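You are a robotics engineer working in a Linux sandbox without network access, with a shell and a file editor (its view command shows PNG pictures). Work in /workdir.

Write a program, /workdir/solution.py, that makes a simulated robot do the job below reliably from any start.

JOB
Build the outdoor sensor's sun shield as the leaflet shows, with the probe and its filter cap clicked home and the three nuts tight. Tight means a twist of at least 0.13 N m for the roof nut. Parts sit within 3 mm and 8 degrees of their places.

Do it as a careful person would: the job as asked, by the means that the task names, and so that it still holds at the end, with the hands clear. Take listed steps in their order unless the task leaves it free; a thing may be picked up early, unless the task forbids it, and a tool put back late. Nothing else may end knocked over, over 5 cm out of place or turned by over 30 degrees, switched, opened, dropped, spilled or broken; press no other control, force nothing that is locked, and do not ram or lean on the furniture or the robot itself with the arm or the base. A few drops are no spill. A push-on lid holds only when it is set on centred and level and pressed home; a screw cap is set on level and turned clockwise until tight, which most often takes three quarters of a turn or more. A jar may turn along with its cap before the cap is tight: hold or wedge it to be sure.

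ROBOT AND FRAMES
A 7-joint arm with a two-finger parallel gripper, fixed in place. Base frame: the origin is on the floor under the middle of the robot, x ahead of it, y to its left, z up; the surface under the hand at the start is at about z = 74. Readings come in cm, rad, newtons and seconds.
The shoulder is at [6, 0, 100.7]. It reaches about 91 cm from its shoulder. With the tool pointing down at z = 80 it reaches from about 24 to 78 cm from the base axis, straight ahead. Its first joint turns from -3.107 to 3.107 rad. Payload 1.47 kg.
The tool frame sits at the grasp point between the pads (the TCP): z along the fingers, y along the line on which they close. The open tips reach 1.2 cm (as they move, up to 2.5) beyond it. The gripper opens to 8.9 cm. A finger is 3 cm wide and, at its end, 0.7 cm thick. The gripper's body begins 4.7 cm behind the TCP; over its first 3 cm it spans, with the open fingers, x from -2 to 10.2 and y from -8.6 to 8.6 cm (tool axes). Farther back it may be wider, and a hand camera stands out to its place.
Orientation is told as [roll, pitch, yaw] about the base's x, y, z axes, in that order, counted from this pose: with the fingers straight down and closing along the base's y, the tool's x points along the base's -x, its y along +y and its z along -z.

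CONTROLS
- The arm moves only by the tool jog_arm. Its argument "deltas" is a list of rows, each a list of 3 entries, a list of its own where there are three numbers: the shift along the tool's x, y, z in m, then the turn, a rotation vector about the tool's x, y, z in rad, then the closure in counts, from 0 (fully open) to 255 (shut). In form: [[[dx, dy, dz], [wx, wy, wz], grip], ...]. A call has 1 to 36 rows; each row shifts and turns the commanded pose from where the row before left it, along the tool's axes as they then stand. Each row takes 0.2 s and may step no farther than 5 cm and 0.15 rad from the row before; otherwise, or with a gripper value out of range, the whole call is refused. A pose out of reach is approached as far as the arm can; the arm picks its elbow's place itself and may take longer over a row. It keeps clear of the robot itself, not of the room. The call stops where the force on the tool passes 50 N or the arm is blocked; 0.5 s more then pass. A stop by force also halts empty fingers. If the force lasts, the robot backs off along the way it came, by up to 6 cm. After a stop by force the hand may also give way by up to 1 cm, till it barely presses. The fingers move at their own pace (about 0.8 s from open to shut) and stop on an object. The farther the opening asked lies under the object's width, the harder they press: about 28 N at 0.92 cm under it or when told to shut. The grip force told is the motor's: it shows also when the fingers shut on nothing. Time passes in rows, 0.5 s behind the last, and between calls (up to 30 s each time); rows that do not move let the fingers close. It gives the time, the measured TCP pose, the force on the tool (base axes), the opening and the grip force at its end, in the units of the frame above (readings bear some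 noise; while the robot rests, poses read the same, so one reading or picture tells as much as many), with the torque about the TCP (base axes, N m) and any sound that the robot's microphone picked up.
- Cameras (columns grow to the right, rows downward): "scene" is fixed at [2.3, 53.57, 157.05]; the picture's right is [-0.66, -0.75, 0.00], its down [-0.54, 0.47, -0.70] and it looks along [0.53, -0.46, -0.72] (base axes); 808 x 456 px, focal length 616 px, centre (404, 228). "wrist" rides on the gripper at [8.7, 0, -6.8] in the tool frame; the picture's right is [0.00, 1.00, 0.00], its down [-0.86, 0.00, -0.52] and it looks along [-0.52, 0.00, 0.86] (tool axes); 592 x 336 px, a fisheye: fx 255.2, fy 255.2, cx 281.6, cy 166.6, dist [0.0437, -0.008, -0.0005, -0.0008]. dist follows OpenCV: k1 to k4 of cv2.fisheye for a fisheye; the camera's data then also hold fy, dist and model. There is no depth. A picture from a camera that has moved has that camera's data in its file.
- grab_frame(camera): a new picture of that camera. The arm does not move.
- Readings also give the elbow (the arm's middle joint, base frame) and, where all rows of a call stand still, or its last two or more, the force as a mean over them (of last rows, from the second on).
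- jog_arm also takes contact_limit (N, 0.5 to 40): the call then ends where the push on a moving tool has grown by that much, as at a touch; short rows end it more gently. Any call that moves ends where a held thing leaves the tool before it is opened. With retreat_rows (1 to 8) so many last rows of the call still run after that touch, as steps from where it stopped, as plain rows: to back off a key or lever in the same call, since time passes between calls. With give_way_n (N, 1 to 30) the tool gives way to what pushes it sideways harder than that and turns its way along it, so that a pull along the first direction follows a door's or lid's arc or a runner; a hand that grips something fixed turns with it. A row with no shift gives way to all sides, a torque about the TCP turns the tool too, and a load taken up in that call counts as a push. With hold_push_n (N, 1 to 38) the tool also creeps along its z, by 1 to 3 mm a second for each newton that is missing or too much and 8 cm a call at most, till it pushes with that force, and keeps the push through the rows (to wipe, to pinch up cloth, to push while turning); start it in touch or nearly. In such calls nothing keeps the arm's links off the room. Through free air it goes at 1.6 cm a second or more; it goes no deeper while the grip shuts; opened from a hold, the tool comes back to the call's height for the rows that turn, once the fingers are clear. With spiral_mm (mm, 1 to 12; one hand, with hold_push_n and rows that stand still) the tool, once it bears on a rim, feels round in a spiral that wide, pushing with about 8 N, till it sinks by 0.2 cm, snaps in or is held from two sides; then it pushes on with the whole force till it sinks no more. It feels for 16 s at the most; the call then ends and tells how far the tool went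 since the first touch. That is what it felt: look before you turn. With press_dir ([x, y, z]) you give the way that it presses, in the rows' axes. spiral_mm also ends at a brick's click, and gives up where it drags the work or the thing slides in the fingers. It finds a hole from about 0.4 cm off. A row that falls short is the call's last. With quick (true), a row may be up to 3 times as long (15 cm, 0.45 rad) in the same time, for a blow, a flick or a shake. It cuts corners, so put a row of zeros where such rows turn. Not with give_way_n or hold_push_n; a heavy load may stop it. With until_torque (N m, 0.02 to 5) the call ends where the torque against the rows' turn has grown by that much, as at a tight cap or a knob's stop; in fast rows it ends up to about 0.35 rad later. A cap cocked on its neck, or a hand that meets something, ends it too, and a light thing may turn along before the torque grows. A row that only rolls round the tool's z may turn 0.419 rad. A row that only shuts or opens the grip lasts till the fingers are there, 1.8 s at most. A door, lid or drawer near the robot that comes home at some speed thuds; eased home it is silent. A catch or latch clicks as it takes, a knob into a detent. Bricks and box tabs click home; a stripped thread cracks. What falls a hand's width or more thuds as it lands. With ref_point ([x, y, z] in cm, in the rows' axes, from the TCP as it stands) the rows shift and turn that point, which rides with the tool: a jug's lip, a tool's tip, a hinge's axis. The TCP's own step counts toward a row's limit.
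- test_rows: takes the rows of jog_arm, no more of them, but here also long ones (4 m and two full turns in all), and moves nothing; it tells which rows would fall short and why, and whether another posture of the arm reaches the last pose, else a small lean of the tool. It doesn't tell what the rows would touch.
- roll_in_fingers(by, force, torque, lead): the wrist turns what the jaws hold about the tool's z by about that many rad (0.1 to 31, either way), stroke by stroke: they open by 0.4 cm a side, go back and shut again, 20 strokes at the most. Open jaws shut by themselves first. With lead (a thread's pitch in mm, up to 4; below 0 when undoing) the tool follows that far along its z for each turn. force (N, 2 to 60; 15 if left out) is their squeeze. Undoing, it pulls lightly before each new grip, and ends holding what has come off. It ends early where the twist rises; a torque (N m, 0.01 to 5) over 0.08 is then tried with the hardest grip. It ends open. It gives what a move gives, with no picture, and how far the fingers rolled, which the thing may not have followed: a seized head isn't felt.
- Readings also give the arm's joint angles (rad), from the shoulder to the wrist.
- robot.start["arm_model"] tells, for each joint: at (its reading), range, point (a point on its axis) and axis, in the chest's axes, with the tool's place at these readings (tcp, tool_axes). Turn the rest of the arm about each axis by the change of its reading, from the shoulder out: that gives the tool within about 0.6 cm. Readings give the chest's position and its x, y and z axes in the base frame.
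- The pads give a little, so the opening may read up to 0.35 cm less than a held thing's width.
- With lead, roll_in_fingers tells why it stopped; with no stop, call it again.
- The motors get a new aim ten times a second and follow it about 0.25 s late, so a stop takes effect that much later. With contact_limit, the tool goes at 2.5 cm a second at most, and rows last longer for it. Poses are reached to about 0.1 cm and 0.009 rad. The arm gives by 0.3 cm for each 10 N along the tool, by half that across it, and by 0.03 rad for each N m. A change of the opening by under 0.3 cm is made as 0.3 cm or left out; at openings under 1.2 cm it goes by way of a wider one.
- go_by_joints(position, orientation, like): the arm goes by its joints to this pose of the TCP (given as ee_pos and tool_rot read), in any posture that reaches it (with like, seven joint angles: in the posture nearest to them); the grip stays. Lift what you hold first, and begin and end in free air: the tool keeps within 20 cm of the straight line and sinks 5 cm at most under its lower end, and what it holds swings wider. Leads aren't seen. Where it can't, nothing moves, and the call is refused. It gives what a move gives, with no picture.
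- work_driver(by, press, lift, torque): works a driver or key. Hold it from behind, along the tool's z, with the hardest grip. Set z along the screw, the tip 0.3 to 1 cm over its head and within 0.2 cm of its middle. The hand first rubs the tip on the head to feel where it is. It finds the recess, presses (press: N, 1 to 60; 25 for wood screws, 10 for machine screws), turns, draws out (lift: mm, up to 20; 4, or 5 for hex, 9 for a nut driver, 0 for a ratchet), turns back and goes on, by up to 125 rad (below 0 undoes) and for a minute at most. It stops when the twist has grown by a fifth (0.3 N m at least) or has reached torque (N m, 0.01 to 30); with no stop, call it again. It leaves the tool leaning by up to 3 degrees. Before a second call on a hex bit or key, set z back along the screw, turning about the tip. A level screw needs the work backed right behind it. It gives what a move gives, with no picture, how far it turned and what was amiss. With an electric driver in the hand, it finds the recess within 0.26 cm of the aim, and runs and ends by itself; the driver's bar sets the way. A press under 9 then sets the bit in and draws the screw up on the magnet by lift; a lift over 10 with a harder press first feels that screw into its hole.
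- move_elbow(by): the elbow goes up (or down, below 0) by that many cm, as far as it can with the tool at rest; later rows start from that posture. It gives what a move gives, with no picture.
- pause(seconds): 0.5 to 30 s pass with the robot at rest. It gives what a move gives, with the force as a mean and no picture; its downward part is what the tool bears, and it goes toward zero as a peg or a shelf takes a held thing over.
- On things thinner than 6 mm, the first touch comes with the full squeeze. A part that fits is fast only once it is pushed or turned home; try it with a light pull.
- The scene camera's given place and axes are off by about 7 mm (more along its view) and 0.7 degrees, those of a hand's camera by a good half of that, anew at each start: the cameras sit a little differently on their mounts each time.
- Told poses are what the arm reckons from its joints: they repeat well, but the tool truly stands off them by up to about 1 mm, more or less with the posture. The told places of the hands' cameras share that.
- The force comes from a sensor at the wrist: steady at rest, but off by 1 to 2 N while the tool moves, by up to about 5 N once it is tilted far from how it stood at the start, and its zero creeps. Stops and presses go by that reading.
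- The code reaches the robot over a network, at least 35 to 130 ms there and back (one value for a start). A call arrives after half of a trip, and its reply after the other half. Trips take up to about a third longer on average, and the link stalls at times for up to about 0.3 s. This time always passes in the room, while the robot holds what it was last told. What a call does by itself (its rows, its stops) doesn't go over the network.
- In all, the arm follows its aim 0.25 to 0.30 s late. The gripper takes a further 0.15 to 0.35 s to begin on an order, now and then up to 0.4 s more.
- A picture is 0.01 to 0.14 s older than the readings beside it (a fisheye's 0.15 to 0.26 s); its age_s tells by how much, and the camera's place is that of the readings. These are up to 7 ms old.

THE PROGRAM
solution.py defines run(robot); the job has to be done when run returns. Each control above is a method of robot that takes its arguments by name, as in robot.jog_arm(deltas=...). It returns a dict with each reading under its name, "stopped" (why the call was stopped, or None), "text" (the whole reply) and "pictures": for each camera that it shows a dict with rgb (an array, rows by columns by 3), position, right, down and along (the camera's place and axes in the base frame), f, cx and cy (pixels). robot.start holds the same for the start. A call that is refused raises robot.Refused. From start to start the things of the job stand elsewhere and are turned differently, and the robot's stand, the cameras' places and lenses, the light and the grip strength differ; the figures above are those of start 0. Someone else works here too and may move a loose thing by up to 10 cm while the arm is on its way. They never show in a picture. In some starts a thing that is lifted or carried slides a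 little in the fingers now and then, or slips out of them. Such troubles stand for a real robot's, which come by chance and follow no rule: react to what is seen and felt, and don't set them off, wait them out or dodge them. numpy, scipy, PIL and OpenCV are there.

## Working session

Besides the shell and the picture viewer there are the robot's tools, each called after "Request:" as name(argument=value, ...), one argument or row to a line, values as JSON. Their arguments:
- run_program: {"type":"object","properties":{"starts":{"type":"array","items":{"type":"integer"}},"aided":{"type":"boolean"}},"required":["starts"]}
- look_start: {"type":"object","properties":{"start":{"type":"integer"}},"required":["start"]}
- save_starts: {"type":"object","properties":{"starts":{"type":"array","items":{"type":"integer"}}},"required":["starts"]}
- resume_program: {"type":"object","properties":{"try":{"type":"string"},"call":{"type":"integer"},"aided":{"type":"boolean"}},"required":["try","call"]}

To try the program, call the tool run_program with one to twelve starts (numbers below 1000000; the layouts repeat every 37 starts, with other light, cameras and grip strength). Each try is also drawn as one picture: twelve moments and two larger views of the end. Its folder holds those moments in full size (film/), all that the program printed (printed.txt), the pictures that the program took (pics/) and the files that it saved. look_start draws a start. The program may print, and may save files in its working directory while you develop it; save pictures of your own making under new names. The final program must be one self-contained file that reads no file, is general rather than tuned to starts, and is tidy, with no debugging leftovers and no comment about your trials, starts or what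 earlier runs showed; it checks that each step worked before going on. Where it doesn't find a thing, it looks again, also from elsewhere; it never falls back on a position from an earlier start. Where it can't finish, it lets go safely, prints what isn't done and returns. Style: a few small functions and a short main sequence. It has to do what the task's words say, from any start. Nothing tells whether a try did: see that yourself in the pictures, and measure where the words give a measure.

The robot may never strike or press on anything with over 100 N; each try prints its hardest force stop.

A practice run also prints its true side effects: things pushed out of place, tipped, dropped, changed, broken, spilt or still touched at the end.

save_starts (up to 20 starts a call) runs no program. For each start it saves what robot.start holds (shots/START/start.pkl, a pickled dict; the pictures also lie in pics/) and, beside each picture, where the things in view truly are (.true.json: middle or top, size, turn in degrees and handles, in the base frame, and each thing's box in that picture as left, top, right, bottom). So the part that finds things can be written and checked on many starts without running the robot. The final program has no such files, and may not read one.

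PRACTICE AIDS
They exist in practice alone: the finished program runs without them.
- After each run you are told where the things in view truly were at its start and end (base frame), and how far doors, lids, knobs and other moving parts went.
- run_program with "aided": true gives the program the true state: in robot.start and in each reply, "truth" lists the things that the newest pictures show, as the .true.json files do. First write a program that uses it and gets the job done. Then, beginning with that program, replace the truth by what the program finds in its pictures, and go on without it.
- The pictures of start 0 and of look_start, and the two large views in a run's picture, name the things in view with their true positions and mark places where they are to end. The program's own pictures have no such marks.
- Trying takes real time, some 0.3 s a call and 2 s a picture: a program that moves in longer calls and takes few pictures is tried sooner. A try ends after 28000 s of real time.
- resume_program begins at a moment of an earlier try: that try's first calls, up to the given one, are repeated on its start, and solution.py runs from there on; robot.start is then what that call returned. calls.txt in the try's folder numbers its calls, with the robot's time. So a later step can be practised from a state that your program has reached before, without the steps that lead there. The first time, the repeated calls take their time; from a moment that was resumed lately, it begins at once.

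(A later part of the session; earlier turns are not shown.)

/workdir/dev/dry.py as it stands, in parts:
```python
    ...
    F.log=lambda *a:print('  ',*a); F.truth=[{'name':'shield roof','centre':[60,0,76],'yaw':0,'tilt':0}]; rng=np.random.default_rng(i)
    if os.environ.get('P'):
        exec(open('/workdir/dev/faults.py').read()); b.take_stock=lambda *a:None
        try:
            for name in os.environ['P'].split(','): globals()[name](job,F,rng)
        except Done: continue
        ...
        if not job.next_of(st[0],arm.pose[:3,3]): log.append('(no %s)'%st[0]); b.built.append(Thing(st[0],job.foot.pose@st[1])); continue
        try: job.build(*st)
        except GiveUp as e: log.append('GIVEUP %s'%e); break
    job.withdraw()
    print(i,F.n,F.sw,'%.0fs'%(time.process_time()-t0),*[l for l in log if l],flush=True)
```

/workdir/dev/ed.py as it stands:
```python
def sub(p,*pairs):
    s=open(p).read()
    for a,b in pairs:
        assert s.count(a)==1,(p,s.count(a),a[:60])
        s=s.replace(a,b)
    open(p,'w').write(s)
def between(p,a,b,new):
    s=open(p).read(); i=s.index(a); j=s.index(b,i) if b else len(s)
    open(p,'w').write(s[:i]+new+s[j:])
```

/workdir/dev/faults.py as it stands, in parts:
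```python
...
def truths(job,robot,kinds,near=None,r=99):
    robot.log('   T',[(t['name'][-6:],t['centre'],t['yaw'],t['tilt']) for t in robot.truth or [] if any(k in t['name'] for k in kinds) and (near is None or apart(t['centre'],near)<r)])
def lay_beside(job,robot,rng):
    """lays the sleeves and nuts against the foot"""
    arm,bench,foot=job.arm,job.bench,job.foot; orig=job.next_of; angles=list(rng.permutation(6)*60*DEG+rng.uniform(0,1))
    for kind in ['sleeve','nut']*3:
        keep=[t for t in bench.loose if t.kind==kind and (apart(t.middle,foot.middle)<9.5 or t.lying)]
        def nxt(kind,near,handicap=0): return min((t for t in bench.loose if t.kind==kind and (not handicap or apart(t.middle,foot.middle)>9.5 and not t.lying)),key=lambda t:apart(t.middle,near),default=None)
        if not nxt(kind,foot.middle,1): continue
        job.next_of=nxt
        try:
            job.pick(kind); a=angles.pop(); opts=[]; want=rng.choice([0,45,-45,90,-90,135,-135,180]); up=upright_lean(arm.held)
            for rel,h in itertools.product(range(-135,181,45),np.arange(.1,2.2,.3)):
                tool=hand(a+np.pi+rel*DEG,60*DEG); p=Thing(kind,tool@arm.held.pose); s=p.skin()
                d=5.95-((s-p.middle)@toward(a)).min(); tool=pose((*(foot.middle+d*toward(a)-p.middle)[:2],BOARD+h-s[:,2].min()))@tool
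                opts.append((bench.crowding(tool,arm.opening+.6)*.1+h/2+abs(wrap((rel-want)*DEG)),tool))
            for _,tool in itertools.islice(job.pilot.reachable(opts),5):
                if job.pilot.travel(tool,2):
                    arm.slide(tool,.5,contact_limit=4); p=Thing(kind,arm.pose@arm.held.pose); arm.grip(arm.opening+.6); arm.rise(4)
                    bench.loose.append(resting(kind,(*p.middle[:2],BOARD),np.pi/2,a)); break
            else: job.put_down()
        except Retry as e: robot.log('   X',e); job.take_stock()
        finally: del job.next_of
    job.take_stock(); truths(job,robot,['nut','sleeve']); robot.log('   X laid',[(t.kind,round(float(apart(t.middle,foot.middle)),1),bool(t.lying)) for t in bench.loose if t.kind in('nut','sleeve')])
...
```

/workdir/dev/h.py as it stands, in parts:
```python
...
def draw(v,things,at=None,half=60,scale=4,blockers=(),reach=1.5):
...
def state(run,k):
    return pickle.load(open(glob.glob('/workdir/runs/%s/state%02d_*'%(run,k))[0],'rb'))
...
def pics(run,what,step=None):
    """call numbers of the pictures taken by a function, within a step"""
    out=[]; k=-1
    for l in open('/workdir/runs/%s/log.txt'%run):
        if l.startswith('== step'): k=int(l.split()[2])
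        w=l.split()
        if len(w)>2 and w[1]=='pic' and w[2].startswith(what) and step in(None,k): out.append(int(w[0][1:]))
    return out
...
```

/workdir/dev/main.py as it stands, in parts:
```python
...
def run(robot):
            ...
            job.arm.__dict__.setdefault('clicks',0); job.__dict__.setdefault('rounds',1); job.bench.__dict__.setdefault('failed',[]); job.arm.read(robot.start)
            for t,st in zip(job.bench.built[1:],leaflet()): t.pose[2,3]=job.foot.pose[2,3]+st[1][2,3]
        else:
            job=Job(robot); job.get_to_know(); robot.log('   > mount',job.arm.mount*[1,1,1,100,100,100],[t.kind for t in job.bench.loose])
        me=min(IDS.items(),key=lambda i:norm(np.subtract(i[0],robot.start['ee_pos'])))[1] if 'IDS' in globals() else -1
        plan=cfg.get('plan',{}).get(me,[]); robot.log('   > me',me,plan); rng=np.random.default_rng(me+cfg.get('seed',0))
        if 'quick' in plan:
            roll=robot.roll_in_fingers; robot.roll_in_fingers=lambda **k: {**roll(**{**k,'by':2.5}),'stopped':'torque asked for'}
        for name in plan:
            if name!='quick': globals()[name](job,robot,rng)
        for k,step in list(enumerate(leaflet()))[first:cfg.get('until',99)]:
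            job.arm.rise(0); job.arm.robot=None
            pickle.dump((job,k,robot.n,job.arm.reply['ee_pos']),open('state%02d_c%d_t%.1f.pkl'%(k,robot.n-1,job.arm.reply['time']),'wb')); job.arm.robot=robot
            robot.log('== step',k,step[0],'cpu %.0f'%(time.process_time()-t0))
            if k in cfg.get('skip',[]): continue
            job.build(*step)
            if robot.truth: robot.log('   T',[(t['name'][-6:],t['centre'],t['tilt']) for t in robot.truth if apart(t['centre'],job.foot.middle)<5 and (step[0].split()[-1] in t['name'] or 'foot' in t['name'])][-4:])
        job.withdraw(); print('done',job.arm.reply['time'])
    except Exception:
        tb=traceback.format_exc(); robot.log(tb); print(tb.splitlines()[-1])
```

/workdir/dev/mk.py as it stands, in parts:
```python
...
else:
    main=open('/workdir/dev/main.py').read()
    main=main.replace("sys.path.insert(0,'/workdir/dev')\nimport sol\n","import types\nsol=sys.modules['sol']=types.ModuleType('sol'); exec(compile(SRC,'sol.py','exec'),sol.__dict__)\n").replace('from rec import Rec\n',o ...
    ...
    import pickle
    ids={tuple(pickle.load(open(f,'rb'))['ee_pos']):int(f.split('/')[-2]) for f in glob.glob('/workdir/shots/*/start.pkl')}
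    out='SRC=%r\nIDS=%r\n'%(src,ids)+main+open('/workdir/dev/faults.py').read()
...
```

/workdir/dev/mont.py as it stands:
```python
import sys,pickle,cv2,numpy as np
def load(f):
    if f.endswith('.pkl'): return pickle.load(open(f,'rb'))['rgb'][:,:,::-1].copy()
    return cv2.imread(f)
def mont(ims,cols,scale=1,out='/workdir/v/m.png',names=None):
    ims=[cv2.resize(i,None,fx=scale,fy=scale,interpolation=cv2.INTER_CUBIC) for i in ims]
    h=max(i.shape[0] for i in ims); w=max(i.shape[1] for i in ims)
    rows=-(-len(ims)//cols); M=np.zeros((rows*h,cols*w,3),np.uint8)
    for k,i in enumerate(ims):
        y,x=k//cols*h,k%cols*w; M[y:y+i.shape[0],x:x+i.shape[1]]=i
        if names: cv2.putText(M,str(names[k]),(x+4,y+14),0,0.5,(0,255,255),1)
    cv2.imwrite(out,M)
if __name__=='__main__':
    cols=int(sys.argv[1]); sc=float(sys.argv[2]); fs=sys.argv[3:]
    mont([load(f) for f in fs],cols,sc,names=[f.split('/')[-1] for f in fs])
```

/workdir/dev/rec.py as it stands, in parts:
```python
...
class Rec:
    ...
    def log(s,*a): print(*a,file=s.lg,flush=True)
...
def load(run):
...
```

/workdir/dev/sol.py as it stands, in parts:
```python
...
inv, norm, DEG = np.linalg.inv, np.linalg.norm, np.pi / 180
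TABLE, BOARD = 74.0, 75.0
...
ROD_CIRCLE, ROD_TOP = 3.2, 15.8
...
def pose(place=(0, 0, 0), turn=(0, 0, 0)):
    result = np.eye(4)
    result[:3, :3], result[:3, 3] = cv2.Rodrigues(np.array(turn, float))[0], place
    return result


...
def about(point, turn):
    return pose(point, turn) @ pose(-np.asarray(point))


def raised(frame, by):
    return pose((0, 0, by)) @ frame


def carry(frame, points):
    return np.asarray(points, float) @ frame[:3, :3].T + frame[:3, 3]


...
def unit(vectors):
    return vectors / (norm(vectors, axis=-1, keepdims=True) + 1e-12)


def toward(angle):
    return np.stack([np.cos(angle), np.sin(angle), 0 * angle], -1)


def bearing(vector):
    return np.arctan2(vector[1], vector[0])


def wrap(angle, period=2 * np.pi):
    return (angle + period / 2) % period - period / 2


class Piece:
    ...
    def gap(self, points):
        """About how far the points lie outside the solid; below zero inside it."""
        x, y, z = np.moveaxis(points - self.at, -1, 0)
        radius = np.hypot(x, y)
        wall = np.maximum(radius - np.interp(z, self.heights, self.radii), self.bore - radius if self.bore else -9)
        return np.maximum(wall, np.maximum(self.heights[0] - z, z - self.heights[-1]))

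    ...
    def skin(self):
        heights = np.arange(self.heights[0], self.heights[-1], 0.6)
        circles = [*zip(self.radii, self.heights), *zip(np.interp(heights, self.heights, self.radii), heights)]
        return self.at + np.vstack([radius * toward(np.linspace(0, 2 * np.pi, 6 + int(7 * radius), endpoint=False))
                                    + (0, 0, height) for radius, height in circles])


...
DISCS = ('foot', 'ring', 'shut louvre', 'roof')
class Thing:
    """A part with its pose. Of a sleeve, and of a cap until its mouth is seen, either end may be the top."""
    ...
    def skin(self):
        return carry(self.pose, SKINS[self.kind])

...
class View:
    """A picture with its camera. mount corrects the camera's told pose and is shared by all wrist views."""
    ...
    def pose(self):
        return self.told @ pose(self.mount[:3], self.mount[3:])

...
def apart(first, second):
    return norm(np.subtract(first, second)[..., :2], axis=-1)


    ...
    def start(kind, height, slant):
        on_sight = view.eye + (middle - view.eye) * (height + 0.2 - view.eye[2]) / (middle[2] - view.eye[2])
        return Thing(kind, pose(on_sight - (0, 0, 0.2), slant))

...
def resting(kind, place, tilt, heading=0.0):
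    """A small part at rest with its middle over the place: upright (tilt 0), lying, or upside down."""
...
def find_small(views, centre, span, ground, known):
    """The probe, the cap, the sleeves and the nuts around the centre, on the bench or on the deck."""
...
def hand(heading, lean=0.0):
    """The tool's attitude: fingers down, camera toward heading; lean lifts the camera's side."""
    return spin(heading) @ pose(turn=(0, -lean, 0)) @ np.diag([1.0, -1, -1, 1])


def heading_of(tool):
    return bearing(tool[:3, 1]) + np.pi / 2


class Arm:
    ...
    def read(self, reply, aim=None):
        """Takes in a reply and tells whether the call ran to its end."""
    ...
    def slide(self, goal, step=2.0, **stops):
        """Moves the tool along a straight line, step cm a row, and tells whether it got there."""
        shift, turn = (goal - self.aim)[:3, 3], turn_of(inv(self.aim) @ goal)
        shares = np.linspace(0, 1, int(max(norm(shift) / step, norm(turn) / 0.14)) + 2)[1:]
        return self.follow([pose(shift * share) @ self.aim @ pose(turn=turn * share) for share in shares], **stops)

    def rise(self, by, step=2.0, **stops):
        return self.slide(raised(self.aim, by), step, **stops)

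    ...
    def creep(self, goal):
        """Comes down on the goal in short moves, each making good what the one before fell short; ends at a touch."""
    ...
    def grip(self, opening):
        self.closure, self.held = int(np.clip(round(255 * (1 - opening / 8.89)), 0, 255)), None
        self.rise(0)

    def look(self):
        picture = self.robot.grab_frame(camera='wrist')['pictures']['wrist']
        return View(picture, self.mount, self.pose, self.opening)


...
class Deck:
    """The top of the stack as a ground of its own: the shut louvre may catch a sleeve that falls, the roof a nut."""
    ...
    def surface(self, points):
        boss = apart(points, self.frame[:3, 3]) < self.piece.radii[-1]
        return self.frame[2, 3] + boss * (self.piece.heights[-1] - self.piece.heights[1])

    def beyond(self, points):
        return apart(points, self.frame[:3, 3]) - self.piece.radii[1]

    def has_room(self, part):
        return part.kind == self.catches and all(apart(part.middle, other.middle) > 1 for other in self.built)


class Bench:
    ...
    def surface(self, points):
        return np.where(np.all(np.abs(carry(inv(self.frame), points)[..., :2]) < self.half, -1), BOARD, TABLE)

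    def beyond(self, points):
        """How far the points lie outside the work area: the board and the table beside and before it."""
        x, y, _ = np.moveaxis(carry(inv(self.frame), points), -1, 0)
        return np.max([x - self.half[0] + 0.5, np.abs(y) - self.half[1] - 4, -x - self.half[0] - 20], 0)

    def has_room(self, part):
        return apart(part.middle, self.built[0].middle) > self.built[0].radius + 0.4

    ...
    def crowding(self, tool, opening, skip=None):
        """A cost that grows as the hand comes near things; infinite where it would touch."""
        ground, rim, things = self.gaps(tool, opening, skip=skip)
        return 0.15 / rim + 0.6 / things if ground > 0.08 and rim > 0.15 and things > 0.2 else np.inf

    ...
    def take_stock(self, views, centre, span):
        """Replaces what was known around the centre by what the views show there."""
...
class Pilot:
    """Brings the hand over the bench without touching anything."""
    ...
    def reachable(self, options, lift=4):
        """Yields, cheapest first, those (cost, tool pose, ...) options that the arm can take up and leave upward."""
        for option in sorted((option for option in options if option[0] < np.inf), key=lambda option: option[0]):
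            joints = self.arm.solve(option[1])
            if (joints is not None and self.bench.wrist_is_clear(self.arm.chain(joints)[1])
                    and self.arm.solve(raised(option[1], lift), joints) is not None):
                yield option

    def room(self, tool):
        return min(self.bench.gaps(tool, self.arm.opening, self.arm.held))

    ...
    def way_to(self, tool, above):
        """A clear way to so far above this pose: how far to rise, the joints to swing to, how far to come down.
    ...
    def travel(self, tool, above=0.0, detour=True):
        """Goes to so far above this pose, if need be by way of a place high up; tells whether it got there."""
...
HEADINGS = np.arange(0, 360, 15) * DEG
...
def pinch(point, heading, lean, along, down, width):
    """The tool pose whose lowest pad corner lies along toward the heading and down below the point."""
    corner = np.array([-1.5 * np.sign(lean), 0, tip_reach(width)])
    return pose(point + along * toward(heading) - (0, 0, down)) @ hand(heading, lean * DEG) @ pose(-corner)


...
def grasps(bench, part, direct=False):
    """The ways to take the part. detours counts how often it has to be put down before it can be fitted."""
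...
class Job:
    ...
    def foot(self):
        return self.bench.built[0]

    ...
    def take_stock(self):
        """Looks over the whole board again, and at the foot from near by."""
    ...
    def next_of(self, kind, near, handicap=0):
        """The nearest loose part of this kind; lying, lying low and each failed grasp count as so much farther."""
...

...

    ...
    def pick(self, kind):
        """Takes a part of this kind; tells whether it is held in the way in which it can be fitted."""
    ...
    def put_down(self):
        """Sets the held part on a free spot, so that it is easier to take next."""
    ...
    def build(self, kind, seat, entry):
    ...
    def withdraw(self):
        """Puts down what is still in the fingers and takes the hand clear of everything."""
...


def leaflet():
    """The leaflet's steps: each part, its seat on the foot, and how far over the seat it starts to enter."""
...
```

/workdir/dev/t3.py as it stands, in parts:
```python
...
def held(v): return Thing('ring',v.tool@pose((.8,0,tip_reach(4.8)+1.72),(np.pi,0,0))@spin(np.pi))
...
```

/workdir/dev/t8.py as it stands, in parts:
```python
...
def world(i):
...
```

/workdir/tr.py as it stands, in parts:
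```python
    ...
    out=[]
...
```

```bash
cd /workdir && cat > dev/t68.py <<'EOF'
"""deck search on recorded views: ghosts (true built) and positives (fitted parts left out of built)"""
from h import *
import sol
np.set_printoptions(precision=1)
for run in sys.argv[1:]:
    R=load(run); step=-1; calls={}
    for l in open('runs/%s/log.txt'%run):
        if l.startswith('== step'): step=int(l.split()[2])
        w=l.split()
        if len(w)>2 and w[1]=='pic' and step>=9 and w[2].startswith('view_of'): calls.setdefault(step,[]).append((int(w[0][1:]),w[2]))
    for step,cs in calls.items():
        job=state(run,step)[0]; m=job.arm.mount; V=[]
        for n,who in cs:
            p=[o for _,_,o in R[max(0,n-8):n+1] if not isinstance(o,str) and 'ee_pos' in o][-1]
            v=View(R[n][2]['pictures']['wrist'],m,pose(p['ee_pos'],Rotation.from_euler('xyz',p['tool_rot']).as_rotvec())@hand(np.pi),p['width']); v.who=who; V.append(v)
        groups=[[v for v in V if 'survey' in v.who][:5],[v for v in V if v.who.startswith('view_of<find')][:2]]
        out=[]
        for g in groups:
            if not g: continue
            d=Deck(job.bench.built)
            if not d.catches: continue
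            G=find_small(g,d.frame[:3,3],5,d,[]); truth=d.built; d.built=[]
            P=find_small(g,d.frame[:3,3],5,d,[]) if len(g)==5 else []
            out.append('%dv ghosts %s pos %d/%d %s'%(len(g),[(t.kind,carry(inv(d.frame),t.middle)) for t in G],len(P),len(truth),[(min([norm(t.middle-u.middle) for u in truth],default=9).round(1),bool(t.lying)) for t in P]))
        print(run,step,*out,flush=True)
EOF
(python3 dev/t68.py 024_start21 024_start24 024_start6 024_start11 > /tmp/a.txt 2>&1 &); python3 dev/t68.py 024_start25 024_start30 021_start29 024_start12 > /tmp/b.txt 2>&1; sleep 15; cat /tmp/a.txt /tmp/b.txt | sed 's/np.float64//g' | cut -c1-200
```

```text
024_start21 9 2v ghosts [] pos 0/0 []
024_start21 10 2v ghosts [] pos 0/1 []
024_start21 11 2v ghosts [] pos 0/2 []
024_start21 12 1v ghosts [] pos 0/3 []
024_start21 13 5v ghosts [] pos 0/0 [] 2v ghosts [] pos 0/0 []
024_start21 14 2v ghosts [] pos 0/1 []
024_start21 15 2v ghosts [] pos 0/2 []
024_start24 9 2v ghosts [] pos 0/0 []
024_start24 10 2v ghosts [] pos 0/1 []
024_start24 11 2v ghosts [] pos 0/2 []
024_start24 12 1v ghosts [] pos 0/3 []
024_start24 13 2v ghosts [] pos 0/0 []
024_start24 14 5v ghosts [] pos 1/1 [((0.1), False)] 2v ghosts [] pos 0/1 []
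024_start24 15 5v ghosts [] pos 2/2 [((0.1), False), ((0.1), False)] 2v ghosts [] pos 0/2 []
024_start6 9 2v ghosts [] pos 0/0 []
024_start6 10 5v ghosts [] pos 1/1 [((0.1), False)] 2v ghosts [] pos 0/1 []
024_start6 11 5v ghosts [] pos 2/2 [((0.2), False), ((0.1), False)] 2v ghosts [] pos 0/2 []
024_start11 9 2v ghosts [] pos 0/0 []
024_start11 10 2v ghosts [] pos 0/1 []
024_start11 11 2v ghosts [] pos 0/2 []
024_start11 12 1v ghosts [] pos 0/3 []
024_start11 13 5v ghosts [] pos 0/0 [] 2v ghosts [] pos 0/0 []
024_start11 14 2v ghosts [] pos 0/1 []
024_start11 15 5v ghosts [] pos 2/2 [((0.1), False), ((0.2), False)] 2v ghosts [] pos 0/2 []
024_start25 9 2v ghosts [] pos 0/0 []
024_start25 10 2v ghosts [] pos 0/1 []
024_start25 11 2v ghosts [] pos 0/2 []
024_start25 12 2v ghosts [] pos 0/3 []
024_start25 13 5v ghosts [] pos 0/0 [] 2v ghosts [] pos 0/0 []
024_start25 14 2v ghosts [] pos 0/1 []
024_start25 15 5v ghosts [] pos 2/2 [((0.2), False), ((0.1), False)] 2v ghosts [] pos 0/2 []
024_start30 9 5v ghosts [] pos 0/0 [] 2v ghosts [] pos 0/0 []
024_start30 10 2v ghosts [] pos 0/1 []
024_start30 11 2v ghosts [] pos 0/2 []
024_start30 12 1v ghosts [] pos 0/3 []
024_start30 13 2v ghosts [] pos 0/0 []
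024_start30 14 2v ghosts [] pos 0/1 []
024_start30 15 2v ghosts [] pos 0/2 []
021_start29 9 5v ghosts [] pos 0/0 [] 2v ghosts [] pos 0/0 []
021_start29 10 2v ghosts [] pos 0/1 []
021_start29 11 2v ghosts [] pos 0/2 []
021_start29 12 1v ghosts [] pos 0/3 []
021_start29 13 2v ghosts [] pos 0/0 []
021_start29 14 5v ghosts [] pos 1/1 [((0.1), False)] 2v ghosts [] pos 0/1 []
024_start12 9 2v ghosts [] pos 0/0 []
024_start12 10 2v ghosts [] pos 0/1 []
024_start12 11 2v ghosts [] pos 0/2 []
024_start12 12 5v ghosts [] pos 0/3 [] 2v ghosts [] pos 0/3 []
```

```bash
cd /workdir && cat > dev/t69.py <<'EOF'
from h import *
import sol
run='024_start12'; job=state(run,12)[0]; m=job.arm.mount
ns=pics(run,'view_of<survey',12)[:5]; R=load(run); V=[]
for n in ns:
    p=[o for _,_,o in R[max(0,n-8):n+1] if not isinstance(o,str) and 'ee_pos' in o][-1]
    V.append(View(R[n][2]['pictures']['wrist'],m,pose(p['ee_pos'],Rotation.from_euler('xyz',p['tool_rot']).as_rotvec())@hand(np.pi),p['width']))
d=Deck(job.bench.built); T=d.built; d.built=[]
ka=sol.kinds_at
def k(v,t,s):
    r=ka(v,t,s); print(t,s,r); return r
sol.kinds_at=k
print([(t.kind,t.middle) for t in find_small(V,d.frame[:3,3],5,d,[])],[t.middle for t in T])
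cv2.imwrite('v/m.png',np.hstack([draw(v,[],d.frame[:3,3],70,2) for v in V]))
EOF
python3 dev/t69.py
```

```text
warm [59.774 -7.432 88.595] ['sleeve']
warm [ 64.574 -10.432  88.595] ['sleeve']
warm [ 59.774 -13.232  88.595] ['sleeve']
black [58.574 -9.032 88.595] ['nut']
black [ 58.774 -11.832  88.595] ['nut']
black [ 61.174 -13.232  88.595] ['nut']
black [ 58.574 -10.832  88.595] ['nut']
black [ 63.774 -11.832  88.595] ['nut']
black [ 62.174 -13.232  88.595] ['nut']
black [61.174 -7.232 88.595] ['nut']
black [ 58.574 -12.832  88.595] ['nut']
black [57.574 -9.232 88.595] ['nut']
black [ 63.174 -12.632  88.595] ['nut']
black [63.974 -8.832 88.595] ['nut']
black [58.574 -8.032 88.595] ['nut']
black [62.174 -7.432 88.595] ['nut']
black [ 60.374 -14.032  88.595] ['nut']
black [63.174 -8.232 88.595] ['nut']
[] [array([ 64.572, -10.512,  89.097]), array([59.843, -7.62 , 89.093]), array([ 59.703, -13.161,  89.095])]
```

View /workdir/v/m.png

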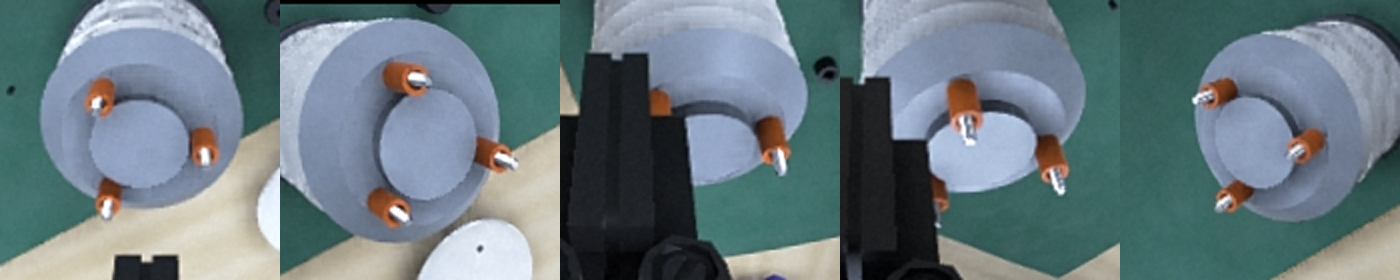

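```bash
cd /workdir && cat >> dev/t69.py <<'EOF'
bm=sol.best_match
def b(v,s,o,spot):
    r=bm(v,s,o,spot)
    if o[0].kind=='sleeve': print('   ',round(r[0]),round(r[1],2),r[2] and (r[2].middle,bool(r[2].lying),d.surface(r[2].middle),d.has_room(r[2])))
    return r
sol.best_match=b; sol.kinds_at=ka
find_small(V,d.frame[:3,3],5,d,[]); print(d.catches,[t.kind for t in job.bench.built])
EOF
python3 dev/t69.py | tail -14
```

```text
[] [array([ 64.572, -10.512,  89.097]), array([59.843, -7.62 , 89.093]), array([ 59.703, -13.161,  89.095])]
    345 0.37 (array([59.774, -7.532, 89.195]), False, np.float64(88.29510792699959), True)
    262 0.27 (array([59.874, -7.432, 88.895]), True, np.float64(88.29510792699959), True)
    0 0 None
    0 0 None
    344 0.39 (array([ 64.574, -10.332,  89.195]), False, np.float64(88.29510792699959), True)
    190 0.19 (array([ 64.574, -10.432,  88.895]), True, np.float64(88.29510792699959), True)
    0 0 None
    0 0 None
    275 0.33 (array([ 59.774, -13.232,  89.195]), False, np.float64(88.29510792699959), True)
    174 0.19 (array([ 59.774, -13.232,  88.895]), True, np.float64(88.29510792699959), True)
    0 0 None
    0 0 None
sleeve ['foot', 'probe', 'cap', 'ring', 'ring', 'ring', 'ring', 'ring', 'ring', 'shut louvre', 'sleeve', 'sleeve', 'sleeve']
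```

```bash
cd /workdir && cat > dev/t70.py <<'EOF'
"""holds for parts lying on the deck"""
from h import *
from t8 import world
rng=np.random.default_rng(int(sys.argv[1])); np.set_printoptions(precision=1)
for i in range(14):
    arm,b=world(int(rng.integers(37))); pilot=Pilot(arm,b); kind=('sleeve','nut')[i%2]; n=(9,13)[i%2]+int(rng.integers(3)); foot=b.built[0]
    b.built[1:]=[Thing(k,foot.pose@s) for k,s,_ in leaflet()[:n]]; b.loose=[t for t in b.loose if t.kind in('nut','sleeve')]; d=Deck(b.built)
    while True:
        p=d.frame[:3,3]+rng.uniform(-5,5,3)*(1,1,0); part=resting(kind,(*p[:2],float(d.surface(p))),np.pi/2,rng.uniform(0,6.3))
        L=[t for t in b.built if t.kind in('foot','shut louvre','roof')]+d.built
        if d.beyond(p)<0 and min(pc.gap(carry(inv(t.pose),part.skin())).min() for t in L for pc in t.pieces)>0: break
    b.loose.append(part); t0=time.process_time(); g=next(pilot.reachable(grasps(b,part)),None)
    print(kind,n,'r %.1f'%apart(p,foot.middle),'rel %.0f'%(wrap(bearing(part.axis)-bearing(p-foot.middle),np.pi)/DEG),g and ('cost %.1f det %d w %.1f lean %.0f'%(g.cost,g.detours,g.width,np.arcsin(g.tool[2,0])/DEG),pilot.way_to(g.tool,3.5) is not None),flush=True)
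EOF
(python3 dev/t70.py 1 > /tmp/a.txt 2>&1 &); python3 dev/t70.py 2 > /tmp/b.txt 2>&1; sleep 5; cat /tmp/a.txt /tmp/b.txt
```

```text
sleeve 10 r 3.5 rel 83 None
nut 14 r 3.8 rel 63 ('cost 5.7 det 1 w 2.0 lean -30', True)
sleeve 10 r 2.3 rel -30 ('cost 1.7 det 0 w 1.2 lean -30', True)
nut 15 r 4.0 rel 84 ('cost 7.4 det 2 w 2.0 lean 0', True)
sleeve 11 r 1.2 rel -68 ('cost 8.7 det 2 w 1.2 lean 0', True)
nut 15 r 2.6 rel 38 ('cost 8.3 det 2 w 2.0 lean 0', True)
sleeve 11 r 3.9 rel 42 None
nut 14 r 3.5 rel 56 ('cost 8.9 det 2 w 2.2 lean 15', True)
sleeve 10 r 3.5 rel 45 None
nut 13 r 4.8 rel -42 ('cost 7.5 det 2 w 2.0 lean 22', True)
sleeve 9 r 3.9 rel -43 ('cost 3.4 det 0 w 1.2 lean -30', True)
nut 15 r 1.9 rel 63 ('cost 8.4 det 2 w 2.2 lean 22', True)
sleeve 9 r 1.7 rel -39 ('cost 8.0 det 2 w 1.8 lean 15', True)
nut 14 r 5.0 rel -16 ('cost 4.0 det 1 w 2.0 lean -30', True)
sleeve 9 r 3.9 rel -27 ('cost 2.0 det 0 w 1.2 lean -30', True)
nut 14 r 3.6 rel -38 ('cost 5.3 det 1 w 2.0 lean -30', True)
sleeve 10 r 3.5 rel -65 None
nut 15 r 3.9 rel 84 ('cost 8.8 det 2 w 2.2 lean 0', True)
sleeve 10 r 3.7 rel 67 ('cost 9.0 det 2 w 1.8 lean 0', True)
nut 14 r 3.3 rel -57 ('cost 8.9 det 2 w 2.2 lean 0', True)
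sleeve 10 r 0.5 rel -11 ('cost 1.4 det 0 w 1.2 lean -30', True)
nut 15 r 2.6 rel -14 None
sleeve 11 r 2.3 rel -2 ('cost 7.9 det 2 w 1.8 lean 0', True)
nut 15 r 4.9 rel 78 ('cost 8.3 det 2 w 2.0 lean 0', True)
sleeve 10 r 1.3 rel -88 ('cost 2.4 det 0 w 1.2 lean -30', True)
nut 14 r 3.7 rel -20 ('cost 8.3 det 2 w 2.0 lean 0', True)
sleeve 9 r 1.5 rel 87 ('cost 1.3 det 0 w 1.2 lean -30', True)
nut 13 r 3.6 rel -31 ('cost 8.2 det 2 w 2.0 lean 0', True)
```

```bash
cd /workdir && cat >> dev/faults.py <<'EOF'
def let_slip(job,robot,kind,spot,height):
    """takes a part, carries it until its lower end is at this height over the spot, and opens"""
    arm=job.arm
    try:
        job.pick(kind); low=carry(arm.pose,arm.held.skin())[:,2].min(); mid=carry(arm.pose,arm.held.middle)
        for up in (0,2,5,10):
            tool=pose((*(spot-mid)[:2],height+up-low))@arm.pose
            if job.pilot.room(tool)>.8 and job.pilot.travel(tool): break
        robot.log('   X slip',kind,arm.pose[:3,3],'from axis %.1f'%apart(spot,job.foot.middle)); arm.grip(arm.opening+1.2); arm.rise(3)
    except Retry as e:
        robot.log('   X',e)
        if arm.held: job.put_down()
    job.take_stock(); truths(job,robot,[kind.split()[-1]]); robot.log('   X sees',[(t.middle,bool(t.lying)) for t in job.bench.loose if t.kind==kind])
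def deck(job,robot,rng,kind): let_slip(job,robot,kind,job.foot.middle+rng.uniform(.5,3)*toward(rng.uniform(0,6.3)),BOARD+ROD_TOP+1.2+1.7*(len(job.bench.built)>14))
def beside(job,robot,rng,kind):
    p=job.next_of(kind,job.arm.pose[:3,3],100); let_slip(job,robot,kind,job.foot.middle+unit((p.middle-job.foot.middle)*(1,1,0))*(rng.uniform(6.5,9) if kind not in DISCS else rng.uniform(10,16)),BOARD+rng.uniform(6,18))
def midway(job,robot,rng,kind):
    p=job.next_of(kind,job.arm.pose[:3,3],100); let_slip(job,robot,kind,p.middle+(job.foot.middle-p.middle)*rng.uniform(0,.4),BOARD+rng.uniform(8,20))
def verify(job,robot,rng,kind):
    arm=job.arm
    for nut in job.bench.built[-3:]:
        top=carry(nut.pose,(0,0,nut.height)); arm.grip(2.9)
        tool=next(job.pilot.reachable([(job.bench.crowding(t,2.9,nut)+abs(wrap(h-bearing(top)))/5,t) for h in HEADINGS for t in [pinch(top,h,0,0,.75,2.0)]]))[1]
        if not job.pilot.travel(tool,3): continue
        arm.look(); truths(job,robot,['nut','foot'],top,4); arm.slide(raised(tool,.9),.5,contact_limit=5); arm.creep(tool); arm.grip(0); rest=arm.load[5]; h0=heading_of(arm.pose); out=[]
        for _ in range(14):
            arm.slide(about(arm.aim[:3,3],(0,0,-.012))@arm.aim); out.append((round(float(wrap(h0-heading_of(arm.pose))),3),round(float(arm.load[5]-rest),3)))
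            if abs(arm.load[5]-rest)>.14: break
        robot.log('   X verify',arm.opening,out); arm.grip(2.9); arm.rise(4); arm.look(); truths(job,robot,['nut','foot'],top,4)
EOF
python3 - <<'EOF'
import sys; sys.path.insert(0,'dev')
from ed import sub
sub('dev/main.py',("if name!='quick': globals()","if name!='quick' and '@' not in name: globals()"),
("            job.build(*step)\n","            for name in plan:\n                if name.endswith('@%d'%k): globals()[name.split('@')[0]](job,robot,rng,step[0])\n            job.build(*step)\n"),
("        job.withdraw(); print('done'","        job.withdraw(); robot.log('   X built')\n        if 'verify@' in plan: verify(job,robot,rng,'nut'); job.withdraw()\n        print('done'"))
sub('dev/faults.py',("for kind in ['sleeve','nut']*3:","for kind in ['sleeve','nut']*2:"))
sub('dev/dry.py',("    if os.environ.get('P'):\n        exec(open('/workdir/dev/faults.py').read()); b.take_stock","    exec(open('/workdir/dev/faults.py').read())\n    if os.environ.get('P'):\n        b.take_stock"),
("        try: job.build(*st)\n","        if os.environ.get('S') and st[0] in ('cap','roof','sleeve','nut') and st[0]!=b.built[-1].kind:\n            keep=list(b.loose); globals()[os.environ['S'] if st[0] in('sleeve','nut') else 'beside'](job,F,rng,st[0]); b.loose=keep\n        try: job.build(*st)\n"),
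("    job.withdraw()\n","    job.withdraw()\n    if os.environ.get('S'): verify(job,F,rng,'nut')\n"))
EOF
(S=deck timeout 500 python3 dev/dry.py 0 > /tmp/a.txt 2>&1 &); S=midway timeout 500 python3 dev/dry.py 10 > /tmp/b.txt 2>&1; sleep 20; cut -c1-220 /tmp/a.txt /tmp/b.txt
```

```text
      X slip cap [64.745 -2.345 86.887] from axis 8.1
      T []
      X sees []
      X slip sleeve [57.599  0.063 95.192] from axis 0.6
      T []
      X sees [(array([50.5, 10. , 75.9]), False), (array([45.3, 10. , 74.6]), True)]
      X slip roof [ 63.917 -13.174  95.582] from axis 14.9
      T [('d roof', [60, 0, 76], 0, 0)]
      X sees []
      X slip nut [56.9   -2.505 97.885] from axis 2.0
      T []
      X sees [(array([ 50.5  , -10.   ,  76.095]), False)]
      T []
      X verify 1.98 [(0.012, 0.0), (0.024, 0.0), (0.036, 0.0), (0.048, 0.0), (0.06, 0.0), (0.072, 0.0), (0.084, 0.0), (0.096, 0.0), (0.108, 0.0), (0.12, 0.0), (0.132, 0.0), (0.144, 0.0), (0.156, 0.0), (0.168, 0.0)]
      T []
      T []
      X verify 1.98 [(0.012, 0.0), (0.024, 0.0), (0.036, 0.0), (0.048, 0.0), (0.06, 0.0), (0.072, 0.0), (0.084, 0.0), (0.096, 0.0), (0.108, 0.0), (0.12, 0.0), (0.132, 0.0), (0.144, 0.0), (0.156, 0.0), (0.168, 0.0)]
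      T []
      T []
      X verify 1.98 [(0.012, 0.0), (0.024, 0.0), (0.036, 0.0), (0.048, 0.0), (0.06, 0.0), (0.072, 0.0), (0.084, 0.0), (0.096, 0.0), (0.108, 0.0), (0.12, 0.0), (0.132, 0.0), (0.144, 0.0), (0.156, 0.0), (0.168, 0.0)]
      T []
0 580 0 41s put[30.  0.] put[30. 25.] put[210.   0.] (no nut)
      X slip cap [ 64.368 -14.974  86.141] from axis 8.9
      T []
      X sees []
      X slip sleeve [55.997 -2.796 92.929] from axis 6.8
      T []
      X sees [(array([50.5,  0. , 75.9]), False), (array([60.5,  0. , 75.9]), False)]
      X slip roof [ 63.079 -21.578  86.26 ] from axis 13.1
      T [('d roof', [60, 0, 76], 0, 0)]
      X sees []
      X slip nut [ 55.913 -17.763  96.986] from axis 7.3
      T []
      X sees [(array([ 46.1  , -18.2  ,  75.095]), False)]
      T []
      X verify 1.98 [(0.012, 0.0), (0.024, 0.0), (0.036, 0.0), (0.048, 0.0), (0.06, 0.0), (0.072, 0.0), (0.084, 0.0), (0.096, 0.0), (0.108, 0.0), (0.12, 0.0), (0.132, 0.0), (0.144, 0.0), (0.156, 0.0), (0.168, 0.0)]
      T []
      T []
      X verify 1.98 [(0.012, 0.0), (0.024, 0.0), (0.036, 0.0), (0.048, 0.0), (0.06, 0.0), (0.072, 0.0), (0.084, 0.0), (0.096, 0.0), (0.108, 0.0), (0.12, 0.0), (0.132, 0.0), (0.144, 0.0), (0.156, 0.0), (0.168, 0.0)]
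      T []
      T []
      X verify 1.98 [(0.012, 0.0), (0.024, 0.0), (0.036, 0.0), (0.048, 0.0), (0.06, 0.0), (0.072, 0.0), (0.084, 0.0), (0.096, 0.0), (0.108, 0.0), (0.12, 0.0), (0.132, 0.0), (0.144, 0.0), (0.156, 0.0), (0.168, 0.0)]
      T []
10 562 0 45s put[0. 0.] D1 put[210.  15.] (no nut)
```

Request:
save_starts(
  starts=[37,38,39,40,44,45,46,47,55,65,68,73],
)

```text
shots/37: start.pkl, pics/000_scene.true.json, pics/000_wrist.true.json
shots/38: start.pkl, pics/000_scene.true.json, pics/000_wrist.true.json
shots/39: start.pkl, pics/000_scene.true.json, pics/000_wrist.true.json
shots/40: start.pkl, pics/000_scene.true.json, pics/000_wrist.true.json
shots/44: start.pkl, pics/000_scene.true.json, pics/000_wrist.true.json
shots/45: start.pkl, pics/000_scene.true.json, pics/000_wrist.true.json
shots/46: start.pkl, pics/000_scene.true.json, pics/000_wrist.true.json
shots/47: start.pkl, pics/000_scene.true.json, pics/000_wrist.true.json
shots/55: start.pkl, pics/000_scene.true.json, pics/000_wrist.true.json
shots/65: start.pkl, pics/000_scene.true.json, pics/000_wrist.true.json
shots/68: start.pkl, pics/000_scene.true.json, pics/000_wrist.true.json
shots/73: start.pkl, pics/000_scene.true.json, pics/000_wrist.true.json
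```

```bash
cd /workdir && python3 - <<'EOF'
import pickle
for s in [37, 38, 39, 40, 44, 45, 46, 47, 55, 65, 68, 73]:
    print(s,pickle.load(open('shots/%d/start.pkl'%s,'rb'))['ee_pos'],pickle.load(open('shots/%d/start.pkl'%(s%37),'rb'))['ee_pos'])
EOF
sed -i "s/int(f.split('\/')\[-2\]) for f in/int(f.split('\/')[-2])%37 for f in/" dev/mk.py; grep -n "ids=" dev/mk.py; df -h /workdir | tail -1
```

```text
37 [45.52, -8.29, 105.1] [47.87, -11.37, 110.14]
38 [37.47, 38.03, 108.77] [43.93, -14.47, 99.94]
39 [38.66, -20.21, 108.67] [37.69, -20.19, 109.35]
40 [38.34, 37.16, 107.56] [46.01, -5.25, 105.37]
44 [46.04, -4.72, 102.14] [41.79, 1.09, 107.96]
45 [37.36, -34.13, 109.07] [37.67, -1.27, 108.89]
46 [45.46, -20.1, 103.95] [44.12, 13.98, 101.19]
47 [43.04, -1.38, 99.83] [38.97, -24.8, 106.94]
55 [41.38, -33.74, 106.91] [40.46, -16.11, 103.88]
65 [44.85, 11.54, 100.6] [38.12, 9.0, 110.28]
68 [34.28, -35.69, 103.11] [38.17, -36.86, 104.41]
73 [34.18, 34.29, 103.87] [29.69, -24.36, 100.2]
12:    ids={tuple(pickle.load(open(f,'rb'))['ee_pos']):int(f.split('/')[-2])%37 for f in glob.glob('/workdir/shots/*/start.pkl')}
/dev/vda        252G  7.0G   75G   9% /
```

```bash
cd /workdir && python3 - <<'EOF'
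import json,pickle,glob
def T(s):
    d=json.load(open('shots/%d/pics/000_scene.true.json'%s)); d=d if isinstance(d,list) else d.get('things',d); return d
for s in [37, 38, 39, 40, 44, 45, 46, 47, 55, 65, 68, 73]:
    for u in (s,s%37):
        d=T(u); print(u,[(t['name'][-5:],t['centre'],t['yaw']) for t in d if t['name'] in('shield foot','sensor probe','filter cap')])
EOF
```

```text
37 [(' foot', [57.0, 0.0, 82.9], -90.0), ('probe', [67.0, -10.0, 78.3], -90.0), ('r cap', [71.2, -4.3, 75.8], -62.0)]
0 [(' foot', [57.0, 0.0, 82.9], -90.0), ('probe', [67.0, -10.0, 78.3], -90.0), ('r cap', [71.2, -4.3, 75.8], -62.0)]
38 [(' foot', [55.7, -4.1, 82.9], -90.0), ('probe', [65.7, -14.1, 78.3], -90.0), ('r cap', [68.0, -2.8, 75.8], -5.0)]
1 [(' foot', [55.7, -4.1, 82.9], -90.0), ('probe', [65.7, -14.1, 78.3], -90.0), ('r cap', [68.0, -2.8, 75.8], -5.0)]
39 [(' foot', [57.0, -10.0, 82.9], -90.0), ('probe', [67.0, -20.0, 78.3], -90.0), ('r cap', [70.6, -14.6, 75.8], 2.0)]
2 [(' foot', [57.0, -10.0, 82.9], -90.0), ('probe', [67.0, -20.0, 78.3], -90.0), ('r cap', [70.6, -14.6, 75.8], 2.0)]
40 [(' foot', [57.0, -5.0, 82.9], -90.0), ('probe', [67.0, -15.0, 78.3], -90.0), ('r cap', [73.8, 2.3, 75.8], 164.0)]
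3 [(' foot', [57.0, -5.0, 82.9], -90.0), ('probe', [67.0, -15.0, 78.3], -90.0), ('r cap', [73.8, 2.3, 75.8], 164.0)]
44 [(' foot', [61.0, -19.5, 82.9], -90.0), ('probe', [71.0, -29.5, 78.3], -90.0), ('r cap', [81.4, -21.2, 75.8], -9.0)]
7 [(' foot', [61.0, -19.5, 82.9], -90.0), ('probe', [71.0, -29.5, 78.3], -90.0), ('r cap', [81.4, -21.2, 75.8], -9.0)]
45 [(' foot', [56.8, -11.3, 82.9], -90.0), ('probe', [66.8, -21.3, 78.3], -90.0), ('r cap', [71.1, -17.6, 75.8], -13.0)]
8 [(' foot', [56.8, -11.3, 82.9], -90.0), ('probe', [66.8, -21.3, 78.3], -90.0), ('r cap', [71.1, -17.6, 75.8], -13.0)]
46 [(' foot', [57.0, -10.0, 82.9], -90.0), ('probe', [67.0, -20.0, 78.3], -90.0), ('r cap', [67.0, 0.0, 76.1], -90.0)]
9 [(' foot', [57.0, -10.0, 82.9], -90.0), ('probe', [67.0, -20.0, 78.3], -90.0), ('r cap', [67.0, 0.0, 76.1], -90.0)]
47 [(' foot', [57.0, -10.0, 82.9], -90.0), ('probe', [67.0, -20.0, 78.3], -90.0), ('r cap', [65.0, -15.4, 75.8], -93.0)]
10 [(' foot', [57.0, -10.0, 82.9], -90.0), ('probe', [67.0, -20.0, 78.3], -90.0), ('r cap', [65.0, -15.4, 75.8], -93.0)]
55 [(' foot', [57.0, -10.0, 82.9], -90.0), ('probe', [67.0, -20.0, 78.3], -90.0), ('r cap', [71.0, -10.9, 75.8], -95.0)]
18 [(' foot', [57.0, -10.0, 82.9], -90.0), ('probe', [67.0, -20.0, 78.3], -90.0), ('r cap', [71.0, -10.9, 75.8], -95.0)]
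65 [(' foot', [61.4, -6.2, 82.9], -91.0), ('probe', [71.3, -16.3, 78.3], -91.0), ('r cap', [76.1, -3.0, 75.8], 155.0)]
28 [(' foot', [61.4, -6.2, 82.9], -91.0), ('probe', [71.3, -16.3, 78.3], -91.0), ('r cap', [76.1, -3.0, 75.8], 155.0)]
68 [(' foot', [57.0, -10.0, 82.9], -90.0), ('probe', [67.0, -20.0, 78.3], -90.0), ('r cap', [69.3, -15.8, 75.8], -136.0)]
31 [(' foot', [57.0, -10.0, 82.9], -90.0), ('probe', [67.0, -20.0, 78.3], -90.0), ('r cap', [69.3, -15.9, 75.8], -136.0)]
73 [(' foot', [62.0, -5.0, 82.9], -90.0), ('probe', [72.0, -15.0, 78.3], -90.0), ('r cap', [77.7, -15.3, 75.8], -95.0)]
36 [(' foot', [62.0, -5.0, 82.9], -90.0), ('probe', [72.0, -15.0, 78.3], -90.0), ('r cap', [77.7, -15.3, 75.8], -95.0)]
```

Request:
save_starts(
  starts=[200,201,202,203,204,205,206,207,208,209,210,211,212,213,214,215,216,217,218,219],
)

```text
shots/200: start.pkl, pics/000_scene.true.json, pics/000_wrist.true.json
shots/201: start.pkl, pics/000_scene.true.json, pics/000_wrist.true.json
shots/202: start.pkl, pics/000_scene.true.json, pics/000_wrist.true.json
shots/203: start.pkl, pics/000_scene.true.json, pics/000_wrist.true.json
shots/204: start.pkl, pics/000_scene.true.json, pics/000_wrist.true.json
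shots/205: start.pkl, pics/000_scene.true.json, pics/000_wrist.true.json
shots/206: start.pkl, pics/000_scene.true.json, pics/000_wrist.true.json
shots/207: start.pkl, pics/000_scene.true.json, pics/000_wrist.true.json
shots/208: start.pkl, pics/000_scene.true.json, pics/000_wrist.true.json
shots/209: start.pkl, pics/000_scene.true.json, pics/000_wrist.true.json
shots/210: start.pkl, pics/000_scene.true.json, pics/000_wrist.true.json
shots/211: start.pkl, pics/000_scene.true.json, pics/000_wrist.true.json
shots/212: start.pkl, pics/000_scene.true.json, pics/000_wrist.true.json
shots/213: start.pkl, pics/000_scene.true.json, pics/000_wrist.true.json
shots/214: start.pkl, pics/000_scene.true.json, pics/000_wrist.true.json
shots/215: start.pkl, pics/000_scene.true.json, pics/000_wrist.true.json
shots/216: start.pkl, pics/000_scene.true.json, pics/000_wrist.true.json
shots/217: start.pkl, pics/000_scene.true.json, pics/000_wrist.true.json
shots/218: start.pkl, pics/000_scene.true.json, pics/000_wrist.true.json
shots/219: start.pkl, pics/000_scene.true.json, pics/000_wrist.true.json
```

Request:
save_starts(
  starts=[220,221,222,223,224,225,226,227,228,229,230,231,232,233,234,235,236,237,238,239],
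)

```text
shots/220: start.pkl, pics/000_scene.true.json, pics/000_wrist.true.json
shots/221: start.pkl, pics/000_scene.true.json, pics/000_wrist.true.json
shots/222: start.pkl, pics/000_scene.true.json, pics/000_wrist.true.json
shots/223: start.pkl, pics/000_scene.true.json, pics/000_wrist.true.json
shots/224: start.pkl, pics/000_scene.true.json, pics/000_wrist.true.json
shots/225: start.pkl, pics/000_scene.true.json, pics/000_wrist.true.json
shots/226: start.pkl, pics/000_scene.true.json, pics/000_wrist.true.json
shots/227: start.pkl, pics/000_scene.true.json, pics/000_wrist.true.json
shots/228: start.pkl, pics/000_scene.true.json, pics/000_wrist.true.json
shots/229: start.pkl, pics/000_scene.true.json, pics/000_wrist.true.json
shots/230: start.pkl, pics/000_scene.true.json, pics/000_wrist.true.json
shots/231: start.pkl, pics/000_scene.true.json, pics/000_wrist.true.json
shots/232: start.pkl, pics/000_scene.true.json, pics/000_wrist.true.json
shots/233: start.pkl, pics/000_scene.true.json, pics/000_wrist.true.json
shots/234: start.pkl, pics/000_scene.true.json, pics/000_wrist.true.json
shots/235: start.pkl, pics/000_scene.true.json, pics/000_wrist.true.json
shots/236: start.pkl, pics/000_scene.true.json, pics/000_wrist.true.json
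shots/237: start.pkl, pics/000_scene.true.json, pics/000_wrist.true.json
shots/238: start.pkl, pics/000_scene.true.json, pics/000_wrist.true.json
shots/239: start.pkl, pics/000_scene.true.json, pics/000_wrist.true.json
```

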